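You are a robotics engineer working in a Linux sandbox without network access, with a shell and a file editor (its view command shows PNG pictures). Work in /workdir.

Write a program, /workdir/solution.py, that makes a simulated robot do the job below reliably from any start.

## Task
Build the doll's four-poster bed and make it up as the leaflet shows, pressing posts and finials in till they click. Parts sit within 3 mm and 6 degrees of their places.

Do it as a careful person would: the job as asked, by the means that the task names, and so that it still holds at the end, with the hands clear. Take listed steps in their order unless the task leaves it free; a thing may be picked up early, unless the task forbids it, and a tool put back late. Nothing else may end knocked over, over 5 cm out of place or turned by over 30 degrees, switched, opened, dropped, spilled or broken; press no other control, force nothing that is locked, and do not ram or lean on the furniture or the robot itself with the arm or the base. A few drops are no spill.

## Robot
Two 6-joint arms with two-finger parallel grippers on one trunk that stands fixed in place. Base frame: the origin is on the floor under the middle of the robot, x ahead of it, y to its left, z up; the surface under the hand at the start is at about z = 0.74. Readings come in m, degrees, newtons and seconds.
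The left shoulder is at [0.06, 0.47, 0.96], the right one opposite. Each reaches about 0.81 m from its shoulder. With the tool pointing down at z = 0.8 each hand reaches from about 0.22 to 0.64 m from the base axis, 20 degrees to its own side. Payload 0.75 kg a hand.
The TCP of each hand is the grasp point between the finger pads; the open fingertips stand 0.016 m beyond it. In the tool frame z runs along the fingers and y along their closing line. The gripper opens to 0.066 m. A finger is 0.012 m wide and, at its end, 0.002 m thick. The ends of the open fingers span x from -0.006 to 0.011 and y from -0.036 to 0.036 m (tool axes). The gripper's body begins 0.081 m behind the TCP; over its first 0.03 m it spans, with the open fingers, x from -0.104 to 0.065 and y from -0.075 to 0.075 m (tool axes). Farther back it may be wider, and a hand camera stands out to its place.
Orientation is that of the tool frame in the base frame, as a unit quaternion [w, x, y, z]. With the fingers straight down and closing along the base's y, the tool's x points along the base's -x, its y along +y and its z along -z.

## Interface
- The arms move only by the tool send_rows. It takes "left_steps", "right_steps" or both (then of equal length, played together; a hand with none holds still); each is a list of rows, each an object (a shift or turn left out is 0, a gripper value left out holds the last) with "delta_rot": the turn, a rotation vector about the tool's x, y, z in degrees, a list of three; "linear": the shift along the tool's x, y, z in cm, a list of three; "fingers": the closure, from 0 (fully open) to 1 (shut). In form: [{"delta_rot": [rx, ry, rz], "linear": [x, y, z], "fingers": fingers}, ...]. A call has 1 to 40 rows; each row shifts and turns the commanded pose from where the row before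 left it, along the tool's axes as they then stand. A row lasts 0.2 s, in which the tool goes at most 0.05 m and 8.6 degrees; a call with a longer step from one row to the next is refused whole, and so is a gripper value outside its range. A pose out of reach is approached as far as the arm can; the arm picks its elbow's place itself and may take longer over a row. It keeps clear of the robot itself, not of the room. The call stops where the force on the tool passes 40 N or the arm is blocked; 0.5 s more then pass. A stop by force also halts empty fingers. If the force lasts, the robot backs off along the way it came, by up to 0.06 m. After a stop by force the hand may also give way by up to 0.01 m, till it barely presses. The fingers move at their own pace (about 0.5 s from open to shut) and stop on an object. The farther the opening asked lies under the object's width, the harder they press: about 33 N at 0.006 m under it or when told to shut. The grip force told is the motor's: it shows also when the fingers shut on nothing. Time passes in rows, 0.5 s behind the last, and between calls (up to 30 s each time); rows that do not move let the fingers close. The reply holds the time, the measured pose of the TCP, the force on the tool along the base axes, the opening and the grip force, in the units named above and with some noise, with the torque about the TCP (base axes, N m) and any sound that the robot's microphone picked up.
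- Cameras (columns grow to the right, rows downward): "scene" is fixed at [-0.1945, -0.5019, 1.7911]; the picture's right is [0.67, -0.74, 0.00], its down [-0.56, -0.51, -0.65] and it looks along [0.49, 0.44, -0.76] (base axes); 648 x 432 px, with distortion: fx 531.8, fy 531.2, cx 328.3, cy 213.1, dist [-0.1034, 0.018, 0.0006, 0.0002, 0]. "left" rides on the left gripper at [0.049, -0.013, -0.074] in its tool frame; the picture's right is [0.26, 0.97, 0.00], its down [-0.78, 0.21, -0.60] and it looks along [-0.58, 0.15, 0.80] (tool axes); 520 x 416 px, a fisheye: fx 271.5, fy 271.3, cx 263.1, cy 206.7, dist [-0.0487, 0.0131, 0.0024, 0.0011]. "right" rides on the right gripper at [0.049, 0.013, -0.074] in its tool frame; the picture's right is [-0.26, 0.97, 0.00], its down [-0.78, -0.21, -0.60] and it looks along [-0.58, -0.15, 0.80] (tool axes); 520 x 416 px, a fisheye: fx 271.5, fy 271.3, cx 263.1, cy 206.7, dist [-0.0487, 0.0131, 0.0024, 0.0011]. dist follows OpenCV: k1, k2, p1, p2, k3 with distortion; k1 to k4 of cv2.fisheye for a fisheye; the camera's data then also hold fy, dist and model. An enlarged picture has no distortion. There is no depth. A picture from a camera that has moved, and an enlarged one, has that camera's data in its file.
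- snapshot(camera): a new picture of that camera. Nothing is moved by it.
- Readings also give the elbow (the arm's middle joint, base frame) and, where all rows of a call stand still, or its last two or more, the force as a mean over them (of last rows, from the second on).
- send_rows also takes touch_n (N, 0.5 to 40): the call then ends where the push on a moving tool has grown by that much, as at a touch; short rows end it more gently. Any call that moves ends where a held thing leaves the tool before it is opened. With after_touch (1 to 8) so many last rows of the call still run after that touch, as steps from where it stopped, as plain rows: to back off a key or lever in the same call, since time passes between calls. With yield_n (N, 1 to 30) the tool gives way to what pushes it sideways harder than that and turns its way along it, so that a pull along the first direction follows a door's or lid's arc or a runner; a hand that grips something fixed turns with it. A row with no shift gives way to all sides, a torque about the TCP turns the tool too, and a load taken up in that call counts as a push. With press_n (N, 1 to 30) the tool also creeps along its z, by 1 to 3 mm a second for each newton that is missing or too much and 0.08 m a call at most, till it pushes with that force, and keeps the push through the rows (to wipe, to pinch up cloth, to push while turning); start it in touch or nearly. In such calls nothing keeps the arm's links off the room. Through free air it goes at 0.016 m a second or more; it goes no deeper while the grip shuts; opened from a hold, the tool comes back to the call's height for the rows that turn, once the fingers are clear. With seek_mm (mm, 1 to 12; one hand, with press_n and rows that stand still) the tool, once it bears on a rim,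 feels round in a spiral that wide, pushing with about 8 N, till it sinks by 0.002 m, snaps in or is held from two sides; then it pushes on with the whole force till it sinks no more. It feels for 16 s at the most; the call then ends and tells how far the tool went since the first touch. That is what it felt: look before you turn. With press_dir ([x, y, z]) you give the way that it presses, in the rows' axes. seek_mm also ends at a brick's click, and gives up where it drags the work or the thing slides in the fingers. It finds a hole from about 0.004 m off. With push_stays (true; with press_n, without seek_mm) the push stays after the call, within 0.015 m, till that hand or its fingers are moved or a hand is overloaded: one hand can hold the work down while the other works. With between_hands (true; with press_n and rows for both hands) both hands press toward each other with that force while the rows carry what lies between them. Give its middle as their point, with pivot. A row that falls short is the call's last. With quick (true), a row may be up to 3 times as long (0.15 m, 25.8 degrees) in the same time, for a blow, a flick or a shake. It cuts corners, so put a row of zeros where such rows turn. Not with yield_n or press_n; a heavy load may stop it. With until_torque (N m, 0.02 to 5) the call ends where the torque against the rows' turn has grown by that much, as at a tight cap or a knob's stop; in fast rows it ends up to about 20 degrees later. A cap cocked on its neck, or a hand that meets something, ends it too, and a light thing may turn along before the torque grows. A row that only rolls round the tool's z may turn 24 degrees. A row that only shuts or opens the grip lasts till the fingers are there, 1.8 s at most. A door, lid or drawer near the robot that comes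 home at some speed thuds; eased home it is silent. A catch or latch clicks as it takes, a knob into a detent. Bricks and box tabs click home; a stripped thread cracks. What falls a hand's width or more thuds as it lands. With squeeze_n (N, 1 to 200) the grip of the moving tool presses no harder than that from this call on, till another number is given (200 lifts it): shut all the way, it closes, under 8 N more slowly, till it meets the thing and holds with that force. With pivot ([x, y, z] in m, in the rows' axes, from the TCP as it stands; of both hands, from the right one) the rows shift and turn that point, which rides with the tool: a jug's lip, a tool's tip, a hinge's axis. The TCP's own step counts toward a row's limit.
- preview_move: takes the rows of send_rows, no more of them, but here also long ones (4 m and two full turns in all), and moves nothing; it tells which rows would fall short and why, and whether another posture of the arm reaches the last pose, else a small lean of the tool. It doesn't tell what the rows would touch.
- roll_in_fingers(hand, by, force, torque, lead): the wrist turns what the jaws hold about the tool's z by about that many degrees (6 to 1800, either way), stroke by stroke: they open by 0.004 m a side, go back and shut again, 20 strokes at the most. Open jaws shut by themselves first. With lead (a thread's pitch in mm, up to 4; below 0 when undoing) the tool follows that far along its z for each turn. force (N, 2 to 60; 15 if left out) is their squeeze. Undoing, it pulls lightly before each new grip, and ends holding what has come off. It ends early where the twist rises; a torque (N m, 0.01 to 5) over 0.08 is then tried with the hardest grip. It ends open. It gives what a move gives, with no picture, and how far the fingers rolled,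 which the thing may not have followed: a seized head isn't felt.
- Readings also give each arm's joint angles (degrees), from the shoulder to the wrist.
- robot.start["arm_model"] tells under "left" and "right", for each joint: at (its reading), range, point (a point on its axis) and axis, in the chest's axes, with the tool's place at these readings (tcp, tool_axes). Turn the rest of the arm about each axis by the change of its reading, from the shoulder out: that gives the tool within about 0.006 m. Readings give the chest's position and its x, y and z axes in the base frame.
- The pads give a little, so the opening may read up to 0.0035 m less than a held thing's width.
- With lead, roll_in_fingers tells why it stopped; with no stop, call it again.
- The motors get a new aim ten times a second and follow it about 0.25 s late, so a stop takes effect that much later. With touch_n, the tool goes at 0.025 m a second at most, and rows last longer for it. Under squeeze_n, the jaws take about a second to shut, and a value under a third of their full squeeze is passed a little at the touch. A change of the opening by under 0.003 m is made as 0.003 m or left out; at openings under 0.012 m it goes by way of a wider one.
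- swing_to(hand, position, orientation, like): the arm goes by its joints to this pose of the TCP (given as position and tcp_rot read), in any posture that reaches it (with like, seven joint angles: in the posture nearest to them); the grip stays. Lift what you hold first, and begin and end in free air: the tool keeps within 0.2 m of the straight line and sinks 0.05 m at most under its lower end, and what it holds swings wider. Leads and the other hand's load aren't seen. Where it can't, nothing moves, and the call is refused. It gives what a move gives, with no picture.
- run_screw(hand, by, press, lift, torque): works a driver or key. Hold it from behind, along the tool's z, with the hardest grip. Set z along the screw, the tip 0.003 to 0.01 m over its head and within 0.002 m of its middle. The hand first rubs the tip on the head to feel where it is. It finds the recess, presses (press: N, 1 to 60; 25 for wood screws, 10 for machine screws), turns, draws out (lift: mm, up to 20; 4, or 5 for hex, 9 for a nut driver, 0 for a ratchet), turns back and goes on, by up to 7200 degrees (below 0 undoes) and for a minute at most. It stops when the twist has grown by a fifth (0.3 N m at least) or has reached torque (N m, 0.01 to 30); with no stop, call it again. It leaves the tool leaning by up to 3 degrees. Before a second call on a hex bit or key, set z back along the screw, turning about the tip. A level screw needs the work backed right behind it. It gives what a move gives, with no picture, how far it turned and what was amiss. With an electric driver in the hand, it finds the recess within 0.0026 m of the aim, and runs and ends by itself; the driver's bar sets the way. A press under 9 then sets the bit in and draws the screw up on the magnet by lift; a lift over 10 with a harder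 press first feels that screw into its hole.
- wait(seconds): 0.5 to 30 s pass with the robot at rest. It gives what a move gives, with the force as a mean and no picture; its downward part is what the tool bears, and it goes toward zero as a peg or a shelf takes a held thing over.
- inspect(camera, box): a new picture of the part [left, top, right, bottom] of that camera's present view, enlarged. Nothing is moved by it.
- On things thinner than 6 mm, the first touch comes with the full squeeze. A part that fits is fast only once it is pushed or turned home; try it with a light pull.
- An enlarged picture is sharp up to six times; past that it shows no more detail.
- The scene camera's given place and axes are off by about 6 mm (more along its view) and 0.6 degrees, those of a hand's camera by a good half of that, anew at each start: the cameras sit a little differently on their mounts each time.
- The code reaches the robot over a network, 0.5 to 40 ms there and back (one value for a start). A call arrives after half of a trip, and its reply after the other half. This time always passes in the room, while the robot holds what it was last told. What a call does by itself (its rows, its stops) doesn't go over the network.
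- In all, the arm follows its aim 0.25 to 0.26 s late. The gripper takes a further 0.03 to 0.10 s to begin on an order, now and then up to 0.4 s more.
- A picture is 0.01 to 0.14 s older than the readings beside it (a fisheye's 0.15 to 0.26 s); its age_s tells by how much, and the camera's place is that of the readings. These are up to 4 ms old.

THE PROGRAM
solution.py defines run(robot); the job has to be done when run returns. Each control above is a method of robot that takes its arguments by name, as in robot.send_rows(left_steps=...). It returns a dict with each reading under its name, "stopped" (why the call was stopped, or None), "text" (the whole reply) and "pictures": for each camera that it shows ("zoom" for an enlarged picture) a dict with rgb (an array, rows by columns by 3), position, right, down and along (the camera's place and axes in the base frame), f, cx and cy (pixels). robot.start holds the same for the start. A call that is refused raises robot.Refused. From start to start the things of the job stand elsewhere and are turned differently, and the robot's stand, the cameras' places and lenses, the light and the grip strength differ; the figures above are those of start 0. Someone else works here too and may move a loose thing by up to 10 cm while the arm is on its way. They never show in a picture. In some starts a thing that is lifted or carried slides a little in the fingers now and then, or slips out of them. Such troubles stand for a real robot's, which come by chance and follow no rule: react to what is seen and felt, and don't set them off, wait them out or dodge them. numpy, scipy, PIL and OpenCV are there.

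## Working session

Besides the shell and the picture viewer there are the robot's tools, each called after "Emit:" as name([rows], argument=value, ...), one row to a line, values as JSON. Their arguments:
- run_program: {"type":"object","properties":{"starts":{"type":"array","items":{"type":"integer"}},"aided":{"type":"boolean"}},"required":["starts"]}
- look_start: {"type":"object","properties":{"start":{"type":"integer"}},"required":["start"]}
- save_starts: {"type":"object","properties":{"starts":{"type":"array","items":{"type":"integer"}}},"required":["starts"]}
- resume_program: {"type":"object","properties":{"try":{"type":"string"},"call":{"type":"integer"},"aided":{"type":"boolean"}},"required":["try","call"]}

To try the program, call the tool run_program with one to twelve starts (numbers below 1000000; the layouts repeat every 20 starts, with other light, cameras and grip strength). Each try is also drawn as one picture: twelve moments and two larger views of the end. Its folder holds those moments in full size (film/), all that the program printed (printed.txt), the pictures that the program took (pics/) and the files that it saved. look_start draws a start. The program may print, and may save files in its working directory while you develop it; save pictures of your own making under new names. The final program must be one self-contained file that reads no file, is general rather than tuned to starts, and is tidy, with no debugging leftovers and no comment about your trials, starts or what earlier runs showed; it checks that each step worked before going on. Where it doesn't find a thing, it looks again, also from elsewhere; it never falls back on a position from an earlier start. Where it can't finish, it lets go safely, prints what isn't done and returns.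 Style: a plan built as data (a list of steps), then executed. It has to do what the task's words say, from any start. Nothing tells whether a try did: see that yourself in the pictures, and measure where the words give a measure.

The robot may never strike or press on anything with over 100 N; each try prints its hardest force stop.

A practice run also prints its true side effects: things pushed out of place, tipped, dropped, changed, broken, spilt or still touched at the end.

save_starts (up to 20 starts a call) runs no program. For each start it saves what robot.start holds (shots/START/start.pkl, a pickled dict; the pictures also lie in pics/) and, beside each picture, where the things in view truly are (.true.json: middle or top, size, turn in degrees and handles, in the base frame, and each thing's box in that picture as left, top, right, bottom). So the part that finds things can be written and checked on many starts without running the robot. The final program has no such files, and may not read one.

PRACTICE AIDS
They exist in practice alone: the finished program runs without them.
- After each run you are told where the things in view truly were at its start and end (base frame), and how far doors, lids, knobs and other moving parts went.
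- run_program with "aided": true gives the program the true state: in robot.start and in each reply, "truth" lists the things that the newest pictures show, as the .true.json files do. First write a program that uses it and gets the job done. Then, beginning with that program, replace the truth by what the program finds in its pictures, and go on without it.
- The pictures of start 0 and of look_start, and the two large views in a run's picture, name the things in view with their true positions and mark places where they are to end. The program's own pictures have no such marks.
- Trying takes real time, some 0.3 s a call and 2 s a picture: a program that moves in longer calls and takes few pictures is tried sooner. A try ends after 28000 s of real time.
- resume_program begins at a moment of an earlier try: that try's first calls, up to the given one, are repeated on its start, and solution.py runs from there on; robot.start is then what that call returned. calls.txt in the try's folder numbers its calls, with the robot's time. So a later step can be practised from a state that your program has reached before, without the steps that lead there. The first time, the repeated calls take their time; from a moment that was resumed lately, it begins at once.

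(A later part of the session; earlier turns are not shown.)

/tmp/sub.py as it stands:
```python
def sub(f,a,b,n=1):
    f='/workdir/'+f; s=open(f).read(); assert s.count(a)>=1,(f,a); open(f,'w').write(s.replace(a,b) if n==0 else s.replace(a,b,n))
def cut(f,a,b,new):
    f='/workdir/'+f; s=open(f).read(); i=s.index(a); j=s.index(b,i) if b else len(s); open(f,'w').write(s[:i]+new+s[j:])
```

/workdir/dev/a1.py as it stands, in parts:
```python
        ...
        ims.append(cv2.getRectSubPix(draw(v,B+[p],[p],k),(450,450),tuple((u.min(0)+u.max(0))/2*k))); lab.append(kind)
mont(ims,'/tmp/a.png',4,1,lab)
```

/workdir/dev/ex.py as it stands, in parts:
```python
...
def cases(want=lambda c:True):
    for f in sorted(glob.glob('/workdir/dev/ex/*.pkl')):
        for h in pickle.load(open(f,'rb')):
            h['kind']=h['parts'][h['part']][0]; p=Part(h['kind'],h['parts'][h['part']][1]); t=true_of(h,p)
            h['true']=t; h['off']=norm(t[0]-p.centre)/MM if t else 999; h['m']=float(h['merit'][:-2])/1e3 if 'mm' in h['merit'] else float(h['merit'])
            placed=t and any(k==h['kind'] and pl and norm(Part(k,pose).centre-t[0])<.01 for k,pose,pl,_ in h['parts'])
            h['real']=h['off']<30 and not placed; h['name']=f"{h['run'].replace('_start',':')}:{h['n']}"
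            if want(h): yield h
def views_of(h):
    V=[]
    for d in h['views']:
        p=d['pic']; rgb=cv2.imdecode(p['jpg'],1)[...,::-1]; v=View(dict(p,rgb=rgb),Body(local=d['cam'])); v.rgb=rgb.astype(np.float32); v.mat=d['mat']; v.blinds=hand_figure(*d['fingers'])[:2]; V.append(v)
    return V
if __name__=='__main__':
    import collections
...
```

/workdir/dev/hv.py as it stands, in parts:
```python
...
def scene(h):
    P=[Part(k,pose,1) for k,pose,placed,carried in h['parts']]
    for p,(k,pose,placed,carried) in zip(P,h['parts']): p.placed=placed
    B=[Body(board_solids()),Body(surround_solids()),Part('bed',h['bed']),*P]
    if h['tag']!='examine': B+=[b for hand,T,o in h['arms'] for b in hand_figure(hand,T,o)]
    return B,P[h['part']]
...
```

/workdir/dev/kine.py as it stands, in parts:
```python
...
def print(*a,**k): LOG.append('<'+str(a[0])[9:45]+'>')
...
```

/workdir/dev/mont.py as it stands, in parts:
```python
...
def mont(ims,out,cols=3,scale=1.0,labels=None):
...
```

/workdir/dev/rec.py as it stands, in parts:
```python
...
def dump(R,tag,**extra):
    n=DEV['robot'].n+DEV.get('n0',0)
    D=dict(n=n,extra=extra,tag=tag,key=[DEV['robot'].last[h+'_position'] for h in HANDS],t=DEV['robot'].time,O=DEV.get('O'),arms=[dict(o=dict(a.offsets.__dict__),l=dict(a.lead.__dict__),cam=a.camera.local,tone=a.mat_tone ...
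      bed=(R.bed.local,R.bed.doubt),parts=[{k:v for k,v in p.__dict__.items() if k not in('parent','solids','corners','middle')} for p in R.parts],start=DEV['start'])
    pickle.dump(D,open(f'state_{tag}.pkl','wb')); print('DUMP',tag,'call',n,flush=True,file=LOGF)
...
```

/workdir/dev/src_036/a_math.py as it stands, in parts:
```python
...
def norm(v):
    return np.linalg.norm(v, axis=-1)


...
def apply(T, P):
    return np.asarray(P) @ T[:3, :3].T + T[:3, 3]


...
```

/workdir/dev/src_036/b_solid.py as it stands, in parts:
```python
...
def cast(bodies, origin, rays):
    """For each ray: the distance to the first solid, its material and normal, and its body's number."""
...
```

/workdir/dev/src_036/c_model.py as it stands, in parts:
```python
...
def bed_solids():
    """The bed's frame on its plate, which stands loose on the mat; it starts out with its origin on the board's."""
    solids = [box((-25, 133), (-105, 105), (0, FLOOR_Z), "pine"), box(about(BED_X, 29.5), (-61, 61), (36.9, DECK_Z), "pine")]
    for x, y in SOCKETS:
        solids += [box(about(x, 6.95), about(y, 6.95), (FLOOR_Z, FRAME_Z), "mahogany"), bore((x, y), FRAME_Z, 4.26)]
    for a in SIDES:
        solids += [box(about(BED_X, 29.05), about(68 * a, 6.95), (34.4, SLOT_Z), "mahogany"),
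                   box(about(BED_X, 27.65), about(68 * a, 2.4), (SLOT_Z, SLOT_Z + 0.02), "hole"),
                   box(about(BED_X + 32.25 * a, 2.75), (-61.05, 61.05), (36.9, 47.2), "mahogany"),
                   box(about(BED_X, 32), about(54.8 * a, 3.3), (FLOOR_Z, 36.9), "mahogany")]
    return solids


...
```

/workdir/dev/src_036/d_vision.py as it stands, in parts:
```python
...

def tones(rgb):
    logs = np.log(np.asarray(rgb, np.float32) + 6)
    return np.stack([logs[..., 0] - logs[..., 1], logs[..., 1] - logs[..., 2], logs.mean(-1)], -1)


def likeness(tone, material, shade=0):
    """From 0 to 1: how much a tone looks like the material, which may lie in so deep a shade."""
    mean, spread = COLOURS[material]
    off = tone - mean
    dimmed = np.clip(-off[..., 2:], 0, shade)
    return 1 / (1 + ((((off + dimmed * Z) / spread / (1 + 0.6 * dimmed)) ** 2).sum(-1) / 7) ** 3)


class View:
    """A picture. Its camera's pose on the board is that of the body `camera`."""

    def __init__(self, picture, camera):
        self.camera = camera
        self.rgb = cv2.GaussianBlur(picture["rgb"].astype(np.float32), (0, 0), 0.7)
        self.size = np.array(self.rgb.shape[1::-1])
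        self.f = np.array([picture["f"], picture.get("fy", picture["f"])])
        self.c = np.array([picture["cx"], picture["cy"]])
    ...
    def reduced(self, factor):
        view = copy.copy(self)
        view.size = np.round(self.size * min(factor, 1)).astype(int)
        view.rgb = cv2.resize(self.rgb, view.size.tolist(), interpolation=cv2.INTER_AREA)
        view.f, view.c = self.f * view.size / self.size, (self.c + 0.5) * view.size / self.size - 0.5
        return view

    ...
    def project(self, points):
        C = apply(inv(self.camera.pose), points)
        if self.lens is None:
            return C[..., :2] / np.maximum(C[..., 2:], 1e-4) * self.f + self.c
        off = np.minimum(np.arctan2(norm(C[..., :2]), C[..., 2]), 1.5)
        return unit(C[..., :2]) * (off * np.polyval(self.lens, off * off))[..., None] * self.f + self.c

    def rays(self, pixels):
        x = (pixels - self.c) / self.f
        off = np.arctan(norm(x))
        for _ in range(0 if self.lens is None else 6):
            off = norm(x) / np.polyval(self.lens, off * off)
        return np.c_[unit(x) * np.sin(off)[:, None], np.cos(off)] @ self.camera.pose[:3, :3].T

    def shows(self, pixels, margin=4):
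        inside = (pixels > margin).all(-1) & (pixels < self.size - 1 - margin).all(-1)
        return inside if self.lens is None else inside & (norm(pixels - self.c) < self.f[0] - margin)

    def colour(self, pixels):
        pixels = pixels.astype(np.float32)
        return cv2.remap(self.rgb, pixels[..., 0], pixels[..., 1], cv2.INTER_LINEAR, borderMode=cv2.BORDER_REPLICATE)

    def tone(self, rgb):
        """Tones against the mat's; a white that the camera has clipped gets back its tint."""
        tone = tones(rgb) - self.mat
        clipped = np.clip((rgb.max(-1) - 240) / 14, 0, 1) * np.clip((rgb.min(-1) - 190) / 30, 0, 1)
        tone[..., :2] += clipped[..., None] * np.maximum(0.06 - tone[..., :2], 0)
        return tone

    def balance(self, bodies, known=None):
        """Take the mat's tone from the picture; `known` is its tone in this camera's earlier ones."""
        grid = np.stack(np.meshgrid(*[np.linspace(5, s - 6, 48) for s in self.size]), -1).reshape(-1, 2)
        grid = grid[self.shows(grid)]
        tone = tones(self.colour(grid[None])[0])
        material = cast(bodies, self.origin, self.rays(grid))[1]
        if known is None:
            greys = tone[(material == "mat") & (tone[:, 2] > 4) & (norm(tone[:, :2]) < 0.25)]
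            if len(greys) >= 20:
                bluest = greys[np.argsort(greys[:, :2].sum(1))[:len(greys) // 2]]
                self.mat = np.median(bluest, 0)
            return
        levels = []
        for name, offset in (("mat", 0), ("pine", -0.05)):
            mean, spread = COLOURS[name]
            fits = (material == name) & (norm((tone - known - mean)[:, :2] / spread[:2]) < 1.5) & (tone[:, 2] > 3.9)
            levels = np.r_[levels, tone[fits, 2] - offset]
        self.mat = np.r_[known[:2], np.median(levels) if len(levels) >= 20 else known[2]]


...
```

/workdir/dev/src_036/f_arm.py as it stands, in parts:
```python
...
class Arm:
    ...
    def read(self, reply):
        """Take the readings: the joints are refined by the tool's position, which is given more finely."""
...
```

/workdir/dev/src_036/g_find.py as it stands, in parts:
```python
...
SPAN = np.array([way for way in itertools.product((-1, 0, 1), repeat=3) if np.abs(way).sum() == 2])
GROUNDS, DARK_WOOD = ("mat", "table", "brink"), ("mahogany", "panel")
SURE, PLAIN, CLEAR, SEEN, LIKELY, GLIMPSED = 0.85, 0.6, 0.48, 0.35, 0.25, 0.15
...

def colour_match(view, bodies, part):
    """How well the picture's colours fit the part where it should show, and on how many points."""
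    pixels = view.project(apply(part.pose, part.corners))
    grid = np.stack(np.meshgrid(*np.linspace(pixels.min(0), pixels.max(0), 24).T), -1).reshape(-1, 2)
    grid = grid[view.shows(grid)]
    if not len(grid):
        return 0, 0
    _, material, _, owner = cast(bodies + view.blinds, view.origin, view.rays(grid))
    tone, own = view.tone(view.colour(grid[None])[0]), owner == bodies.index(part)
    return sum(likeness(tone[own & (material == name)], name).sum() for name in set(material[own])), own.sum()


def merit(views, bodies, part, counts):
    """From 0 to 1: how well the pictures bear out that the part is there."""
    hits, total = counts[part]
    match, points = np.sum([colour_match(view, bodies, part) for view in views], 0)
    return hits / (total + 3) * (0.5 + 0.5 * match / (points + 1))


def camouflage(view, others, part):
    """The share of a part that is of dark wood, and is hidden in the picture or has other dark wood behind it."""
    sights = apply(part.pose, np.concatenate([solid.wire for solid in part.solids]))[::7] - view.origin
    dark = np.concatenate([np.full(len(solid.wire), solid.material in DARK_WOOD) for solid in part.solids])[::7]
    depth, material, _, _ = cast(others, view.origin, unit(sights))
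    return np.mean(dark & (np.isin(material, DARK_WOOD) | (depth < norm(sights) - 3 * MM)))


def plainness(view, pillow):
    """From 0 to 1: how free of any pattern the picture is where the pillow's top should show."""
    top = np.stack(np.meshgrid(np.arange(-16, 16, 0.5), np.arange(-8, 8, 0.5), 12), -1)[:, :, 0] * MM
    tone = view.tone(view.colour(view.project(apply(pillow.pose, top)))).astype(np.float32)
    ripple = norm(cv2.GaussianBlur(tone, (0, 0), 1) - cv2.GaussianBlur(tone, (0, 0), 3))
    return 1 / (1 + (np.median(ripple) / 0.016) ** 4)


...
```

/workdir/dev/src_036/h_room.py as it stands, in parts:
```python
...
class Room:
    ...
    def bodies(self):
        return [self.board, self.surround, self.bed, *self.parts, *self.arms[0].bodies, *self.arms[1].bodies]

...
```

```bash
cd /workdir; export OMP_NUM_THREADS=1 OPENBLAS_NUM_THREADS=1; cat > /tmp/t1.py <<'EOF'
exec(open('/workdir/dev/ex.py').read().replace("__name__=='__main__'","0"))
import collections
T=collections.defaultdict(list)
for h in cases(lambda h:(h['real'] and h['m']>.55 and h['off']<2) or not h['real']):
    B,p=scene(h)
    if not h['real']: B.remove(p)
    for v in views_of(h):
        v=v.reduced(.2); g=np.stack(np.meshgrid(*map(np.arange,v.size)),-1).astype(float)
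        d,m,n,o=cast(B+v.blinds,v.origin,v.rays(g.reshape(-1,2))); m=m.reshape(g.shape[:2]); o=o.reshape(m.shape); t=v.tone(v.rgb)
        for name in set(m.ravel()):
            for own in (0,1):
                k=ndimage.binary_erosion((m==name)&((o==(B.index(p) if h['real'] else -5))==own),iterations=2-own)
                if k.sum()>20: T[name,own].append(t[k][::7])
pickle.dump(dict(T),open('/tmp/tones.pkl','wb'))
for k,v in sorted(T.items()):
    a=np.concatenate(v); print(k,len(v),len(a),*np.percentile(a,[2,16,50,84,98],axis=0).T.round(2))
im=np.full((900,1800,3),255,np.uint8)
for j,(keys) in enumerate([[('pine',0),('mahogany',1)],[('pine',0),('panel',1)],[('pine',0),('brass',1)]]):
    for key,col in zip(keys,[(0,0,255),(255,0,0)]):
        a=np.concatenate(T[key]); a=a[np.random.permutation(len(a))[:12000]]
        for r,(y,lo,hi) in enumerate([(2,-2.5,1),(1,-.2,1.8)]):
            x=np.clip((a[:,0]+.1)/1.1*600,0,599).astype(int)+600*j; yy=np.clip((hi-a[:,y])/(hi-lo)*450,0,449).astype(int)+450*r; im[yy,x]=col
cv2.imwrite('/tmp/a.png',im[...,::-1])
EOF
time python3 /tmp/t1.py
```

```text
(np.str_(''), 0) 300 61419 [0.04 0.06 0.13 0.25 0.32] [0.05 0.08 0.14 0.27 0.39] [-1.79 -0.48 -0.08  0.44  0.67]
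(np.str_('band'), 0) 33 950 [-0.04  0.01  0.1   0.14  0.29] [-0.1  -0.03  0.11  0.13  0.17] [-1.48 -0.79 -0.34  0.08  0.28]
(np.str_('band'), 1) 49 1805 [-0.08 -0.04  0.04  0.07  0.13] [-0.11 -0.07  0.05  0.1   0.15] [-0.95 -0.66 -0.42 -0.09  0.3 ]
(np.str_('black'), 0) 294 14177 [0.03 0.05 0.08 0.12 0.17] [0.03 0.06 0.09 0.12 0.17] [-1.91 -1.29 -1.06 -0.85 -0.63]
(np.str_('brass'), 0) 68 848 [-0.01  0.01  0.3   0.41  0.57] [-0.01  0.03  1.09  1.34  1.93] [-1.51 -1.05 -0.72 -0.16  0.32]
(np.str_('brass'), 1) 151 11547 [0.06 0.25 0.31 0.36 0.5 ] [0.34 0.9  1.12 1.25 1.79] [-1.39 -0.99 -0.71 -0.33  0.38]
(np.str_('brink'), 0) 195 67609 [0.05 0.07 0.19 0.25 0.31] [0.05 0.08 0.22 0.3  0.37] [-1.8  -0.73 -0.24  0.15  0.46]
(np.str_('hole'), 0) 87 857 [0.14 0.34 0.69 0.83 0.95] [0.09 0.3  0.49 0.63 0.74] [-2.53 -2.24 -1.83 -1.28 -0.41]
(np.str_('linen'), 0) 16 456 [-0.01  0.02  0.06  0.08  0.1 ] [-0.    0.03  0.06  0.08  0.1 ] [-0.53  0.04  0.2   0.46  0.64]
(np.str_('linen'), 1) 50 11537 [0.03 0.05 0.06 0.08 0.1 ] [0.03 0.05 0.07 0.09 0.13] [-0.49  0.12  0.43  0.54  0.63]
(np.str_('mahogany'), 0) 344 38324 [0.2  0.44 0.53 0.61 0.67] [-0.07  0.23  0.42  0.58  0.69] [-1.68 -1.17 -0.85 -0.46 -0.19]
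(np.str_('mahogany'), 1) 118 7075 [0.25 0.39 0.48 0.55 0.59] [-0.04  0.19  0.34  0.43  0.51] [-1.56 -1.18 -0.67 -0.41 -0.21]
(np.str_('mat'), 0) 791 556589 [-0.02 -0.01  0.    0.01  0.03] [-0.02 -0.01  0.01  0.02  0.05] [-0.47 -0.15 -0.    0.1   0.23]
(np.str_('panel'), 0) 67 4424 [0.05 0.43 0.52 0.56 0.64] [-0.08 -0.03  0.28  0.46  0.58] [-1.4  -1.05 -0.65 -0.29  0.2 ]
(np.str_('panel'), 1) 198 45417 [0.39 0.47 0.53 0.56 0.58] [-0.1  -0.06  0.38  0.43  0.47] [-1.19 -0.61 -0.45 -0.06  0.14]
(np.str_('patchwork'), 0) 30 2135 [-0.12 -0.1   0.06  0.2   0.38] [-0.05 -0.03  0.06  0.15  0.18] [-0.29  0.13  0.28  0.38  0.48]
(np.str_('patchwork'), 1) 28 5851 [-0.13 -0.11  0.09  0.33  0.36] [-0.05 -0.03  0.11  0.15  0.19] [-0.17  0.08  0.26  0.44  0.59]
(np.str_('pine'), 0) 615 131727 [0.18 0.25 0.29 0.33 0.39] [0.31 0.41 0.46 0.51 0.6 ] [-1.46 -0.59 -0.07  0.11  0.27]
(np.str_('pine'), 1) 48 12234 [0.22 0.27 0.29 0.38 0.49] [0.35 0.43 0.48 0.6  0.8 ] [-1.   -0.64 -0.1   0.04  0.13]
(np.str_('rose'), 0) 13 366 [0.23 0.49 0.63 0.69 0.72] [-0.14 -0.13 -0.11 -0.09  0.04] [-0.52 -0.15 -0.01  0.07  0.19]
(np.str_('rose'), 1) 28 1452 [0.5  0.65 0.68 0.7  0.73] [-0.15 -0.14 -0.12 -0.1  -0.05] [-0.39 -0.19 -0.07  0.06  0.2 ]
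(np.str_('table'), 0) 418 67871 [0.04 0.06 0.06 0.08 0.09] [0.06 0.07 0.08 0.1  0.12] [-0.14  0.12  0.3   0.46  0.63]
(np.str_('ticking'), 0) 31 13371 [-0.02  0.01  0.03  0.07  0.09] [-0.03 -0.    0.05  0.09  0.11] [-0.53  0.2   0.36  0.58  0.86]
(np.str_('ticking'), 1) 50 11568 [0.   0.02 0.04 0.06 0.07] [-0.01  0.01  0.04  0.06  0.08] [0.1  0.19 0.32 0.42 0.52]
real	1m14.667s
user	0m56.672s
sys	0m1.269s
```

View /tmp/a.png

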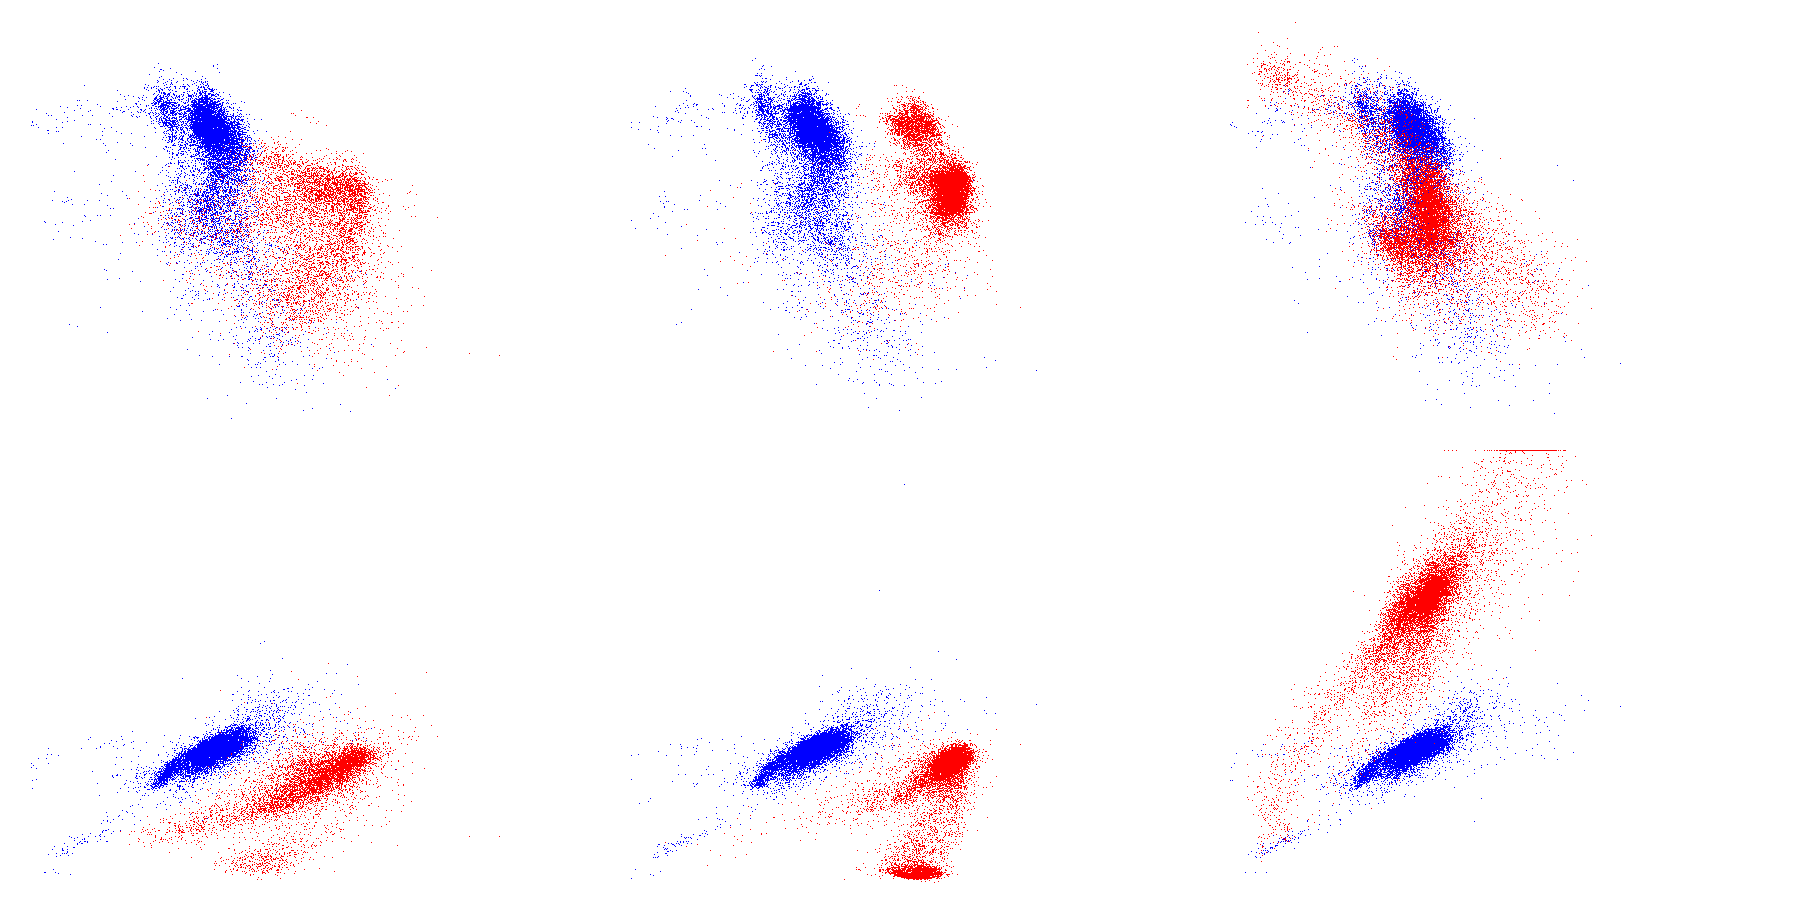

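```bash
cd /workdir; export OMP_NUM_THREADS=1 OPENBLAS_NUM_THREADS=1; python3 - <<'EOF'
exec(open('/tmp/sub.py').read())
sub('src/d_vision.py','''

def tones(rgb):''','''# Hues hold in any light and shade. The coloured ones begin at these angles in the plane of the first two tones.
GREY, PINK, RED, TAN, YELLOW = range(5)
HUE_ANGLES = (-40, 12, 47, 66, 100)
HUES = {"pine": [TAN], "mahogany": [RED], "panel": [RED, PINK], "brass": [YELLOW], "rose": [PINK], "patchwork": [GREY, PINK, RED],
        "hole": [GREY, RED, TAN], **dict.fromkeys(("mat", "table", "black", "ticking", "band", "linen"), [GREY])}


def tones(rgb):''')
sub('src/d_vision.py','''    def balance(self''','''    def hue(self, rgb):
        x, y = np.moveaxis(self.tone(rgb)[..., :2] - 0.02, -1, 0)
        return np.digitize(np.degrees(np.arctan2(y, x)), HUE_ANGLES) % 5 * (np.hypot(x, y) > 0.22)

    def balance(self''')
sub('src/d_vision.py','''class View:''','''def explained(hue, material):
    """Where these hues suit these materials; any suits one that is not known."""
    return ~np.any([(material == name) & ~np.isin(hue, hues) for name, hues in HUES.items()], 0)


class View:''')
cut('src/g_find.py','def colour_match(','def merit(','''def shown(view, bodies, part):
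    """Points spread over where the part should show in the picture: their colours, rays and the part's materials there."""
    pixels = view.project(apply(part.pose, part.corners))
    grid = np.stack(np.meshgrid(*np.linspace(pixels.min(0), pixels.max(0), 24).T), -1).reshape(-1, 2)
    _, material, _, owner = cast(bodies + view.blinds, view.origin, view.rays(grid))
    own = view.shows(grid) & (owner == bodies.index(part))
    return view.colour(grid[None])[0, own], view.rays(grid[own]), material[own]


def colour_match(view, bodies, part):
    """How well the picture's colours fit the part where it should show, and on how many points."""
    rgb, _, material = shown(view, bodies, part)
    return sum(likeness(view.tone(rgb[material == name]), name).sum() for name in set(material)), len(rgb)


''')
cut('src/g_find.py','def camouflage(','def plainness(','''def novelty(views, others, part):
    """The share of a part's dark wood and brass that shows in the pictures where nothing else would explain its hue."""
    new, total = 0, 1
    for view in views:
        rgb, rays, material = shown(view, [*others, part], part)
        hue, behind, telling = view.hue(rgb), cast(others, view.origin, rays)[1], np.isin(material, TELLING)
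        new, total = new + (telling & explained(hue, material) & ~explained(hue, behind)).sum(), total + telling.sum()
    return new / total


''')
sub('src/g_find.py','GROUNDS, DARK_WOOD = ("mat", "table", "brink"), ("mahogany", "panel")','GROUNDS, TELLING = ("mat", "table", "brink"), ("mahogany", "panel", "brass")')
EOF
cat > /tmp/t2.py <<'EOF'
exec(open('/workdir/dev/ex.py').read().replace("__name__=='__main__'","0"))
import collections
S=collections.defaultdict(list)
for h in cases(lambda h:h['kind'] not in SOFT):
    B,p=scene(h); B.remove(p); V=views_of(h)
    S[h['kind'],'good' if h['real'] and h['off']<2.5 else 'off' if h['real'] else 'phantom'].append((round(novelty(V,B,p),2),h['name'],h['m']))
for k,v in sorted(S.items()): v.sort(); print(k,len(v),np.percentile([x[0] for x in v],[0,10,50,90,100]).round(2),[(float(a),b,c) for a,b,c in (v[:4] if k[1]=='good' else v[-4:])])
EOF
python3 /tmp/t2.py
```

```text
('canopy', 'good') 19 [0.65 0.67 0.7  0.76 0.77] [(0.65, '036:124:735', 0.65), (0.66, '036:125:754', 0.6), (0.67, '036:126:607', 0.61), (0.68, '035:107:742', 0.67)]
('finial', 'good') 80 [0.03 0.9  0.95 0.97 0.99] [(0.03, '035:100:922', 0.56), (0.03, '036:120:1006', 0.75), (0.8, '036:120:879', 0.3), (0.82, '035:112:929', 0.23)]
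('finial', 'off') 4 [0.23 0.4  0.85 0.9  0.9 ] [(0.23, '036:126:836', 0.07), (0.8, '036:120:889', 0.34), (0.9, '035:100:698', 0.45), (0.9, '035:100:708', 0.5)]
('finial', 'phantom') 49 [0.   0.   0.   0.   0.02] [(0.0, '036:136:994', 0.28), (0.01, '036:136:1052', 0.19), (0.01, '036:136:1202', 0.26), (0.02, '036:136:877', 0.07)]
('footboard', 'good') 107 [0.59 0.96 0.97 0.98 0.99] [(0.59, '036:138:322', 0.48), (0.92, '035:102:253', 0.54), (0.94, '035:102:507', 0.62), (0.94, '036:128:266', 0.64)]
('footboard', 'off') 12 [0.5  0.52 0.86 0.94 0.98] [(0.9, '036:133:332', 0.19), (0.93, '036:133:221', 0.29), (0.94, '035:109:250', 0.46), (0.98, '036:128:208', 0.6)]
('footboard', 'phantom') 30 [0.   0.   0.01 0.03 0.12] [(0.03, '036:133:298', 0.29), (0.04, '036:133:318', 0.36), (0.05, '036:138:286', 0.35), (0.12, '036:138:292', 0.47)]
('headboard', 'good') 3 [0.95 0.96 0.99 1.   1.  ] [(0.95, '036:133:114', 0.75), (0.99, '036:125:114', 0.68), (1.0, '035:109:139', 0.59)]
('headboard', 'off') 1 [0.88 0.88 0.88 0.88 0.88] [(0.88, '036:134:88', 0.55)]
('headboard', 'phantom') 19 [0.   0.   0.02 0.03 0.05] [(0.03, '036:124:184', 0.21), (0.03, '036:124:266', 0.37), (0.03, '036:124:272', 0.48), (0.05, '036:124:196', 0.19)]
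('post', 'good') 27 [0.33 0.57 0.76 0.97 0.98] [(0.33, '035:114:947', 0.86), (0.55, '035:114:929', 0.57), (0.56, '035:114:941', 0.87), (0.57, '035:114:923', 0.86)]
('post', 'off') 2 [0.69 0.69 0.7  0.71 0.71] [(0.69, '035:114:911', 0.78), (0.71, '035:111:383', 0.57)]
('post', 'phantom') 11 [0.   0.   0.   0.04 0.07] [(0.0, '036:138:954', 0.24), (0.03, '036:138:998', 0.23), (0.04, '036:138:960', 0.29), (0.07, '036:138:966', 0.19)]
('trundle', 'good') 30 [0.52 0.56 0.75 0.86 0.94] [(0.52, '035:101:42', 0.82), (0.52, '036:120:42', 0.61), (0.53, '036:136:42', 0.72), (0.56, '036:135:42', 0.64)]
('trundle', 'phantom') 2 [0. 0. 0. 0. 0.] [(0.0, '035:109:52', 0.0324), (0.0, '035:109:58', 0.0248)]
```

```bash
cd /workdir; export OMP_NUM_THREADS=1 OPENBLAS_NUM_THREADS=1; cat > /tmp/t3.py <<'EOF'
exec(open('/workdir/dev/ex.py').read().replace("__name__=='__main__'","0"))
ims=[];lab=[]
PAL=np.uint8([[128,128,128],[255,100,200],[200,0,0],[220,170,90],[255,255,0]])
for h in cases(lambda h:h['name'] in sys.argv[1:]):
    B,p=scene(h); print(h['name'],[(q.kind,(q.centre*1e3).round()) for q in B[3:] if norm(q.centre-p.centre)<.05])
    for v in views_of(h): ims+=[cv2.resize(v.rgb.astype(np.uint8),(300,300)),cv2.resize(PAL[v.hue(v.rgb)],(300,300))]; lab+=[h['name']]*2
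mont(ims,'/tmp/a.png',8,.75,lab)
EOF
python3 /tmp/t3.py 035:100:922 036:120:1006 036:138:322 035:114:947 036:133:221 035:112:929 036:120:879 035:114:400
```

```text
035:100:922 [('finial', array([-191., -305.,   -3.]))]
035:112:929 [('finial', array([ 146., -395.,    2.]))]
035:114:400 [('headboard', array([75., 68., 66.])), ('mattress', array([114.,  88.,  52.]))]
035:114:947 [('post', array([ 174., -179.,   -3.]))]
036:120:879 [('finial', array([-169.,  233.,   -0.]))]
036:120:1006 [('finial', array([-191., -305.,   -3.]))]
036:133:221 [('footboard', array([ -40., -107.,    9.]))]
036:138:322 [('footboard', array([  16., -130.,   16.]))]
```

View /tmp/a.png

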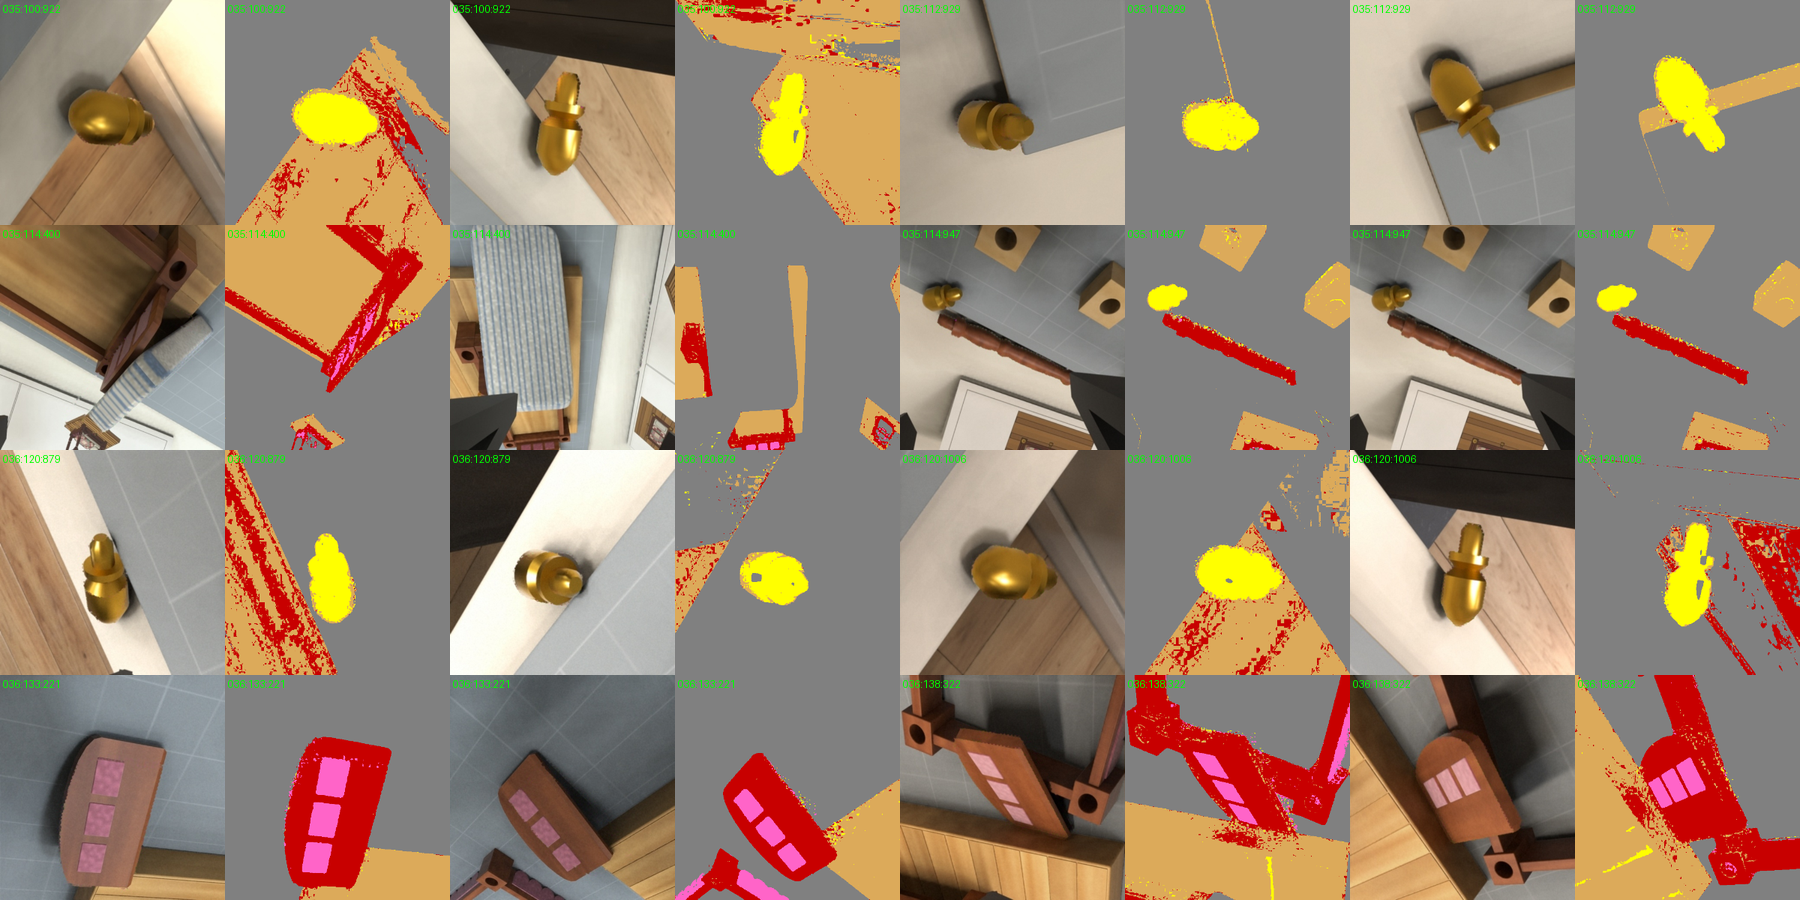

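```bash
cd /workdir && wc -l src/* && ls dev dev/ex | head -80 && ls /tmp/*.py; tail -5 log.txt
```

```text
    76 src/a_math.py
   139 src/b_solid.py
   117 src/c_model.py
   230 src/d_vision.py
   103 src/e_kin.py
   307 src/f_arm.py
   284 src/g_find.py
   290 src/h_room.py
     7 src/header.txt
   324 src/i_plan.py
   279 src/j_work.py
   225 src/k_job.py
  2381 total
dev:
a1.py
a2.py
at.py
b.sh
b5.sh
b6.sh
base.py
build.sh
col.py
collect.py
dry.py
edgetest.py
env.py
errfit.py
errs.py
ex
ex.py
fin.py
final.py
fingfit.py
fits.py
fits2.py
geofit.py
harvest.py
hv.py
idtest.py
kin0.py
kine.py
loc.pkl
loc.py
mc.py
mont.py
names.py
partfit.py
partfit2.py
peek.py
pick.py
plantest.py
rebuild.py
rec.py
refit.py
sc.py
scene_poses.pkl
src_036
stat.py
stuck.py
sv.py
tr.sh
v.py
view0.py
wide.py
x1.py
x2.py
x3.py
x4.py
x5.py
x6.py
xb.py
xp.py
xs.py

dev/ex:
035_start100.pkl
035_start101.pkl
035_start102.pkl
035_start103.pkl
035_start104.pkl
035_start107.pkl
035_start108.pkl
035_start109.pkl
035_start111.pkl
035_start112.pkl
035_start114.pkl
035_start117.pkl
036_start120.pkl
036_start124.pkl
036_start125.pkl
036_start126.pkl
036_start127.pkl
/tmp/e.py
/tmp/e1.py
/tmp/e2.py
/tmp/e3.py
/tmp/e4.py
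/tmp/e5.py
/tmp/e6.py
/tmp/final.py
/tmp/m1.py
/tmp/m2.py
/tmp/m3.py
/tmp/m4.py
/tmp/names.py
/tmp/q.py
/tmp/sub.py
/tmp/t.py
/tmp/t1.py
/tmp/t2.py
/tmp/t3.py
/tmp/t4.py
/tmp/t5.py
/tmp/t6.py
/tmp/t7.py
/tmp/v.py
/tmp/x.pytail: cannot open 'log.txt' for reading: No such file or directory
```

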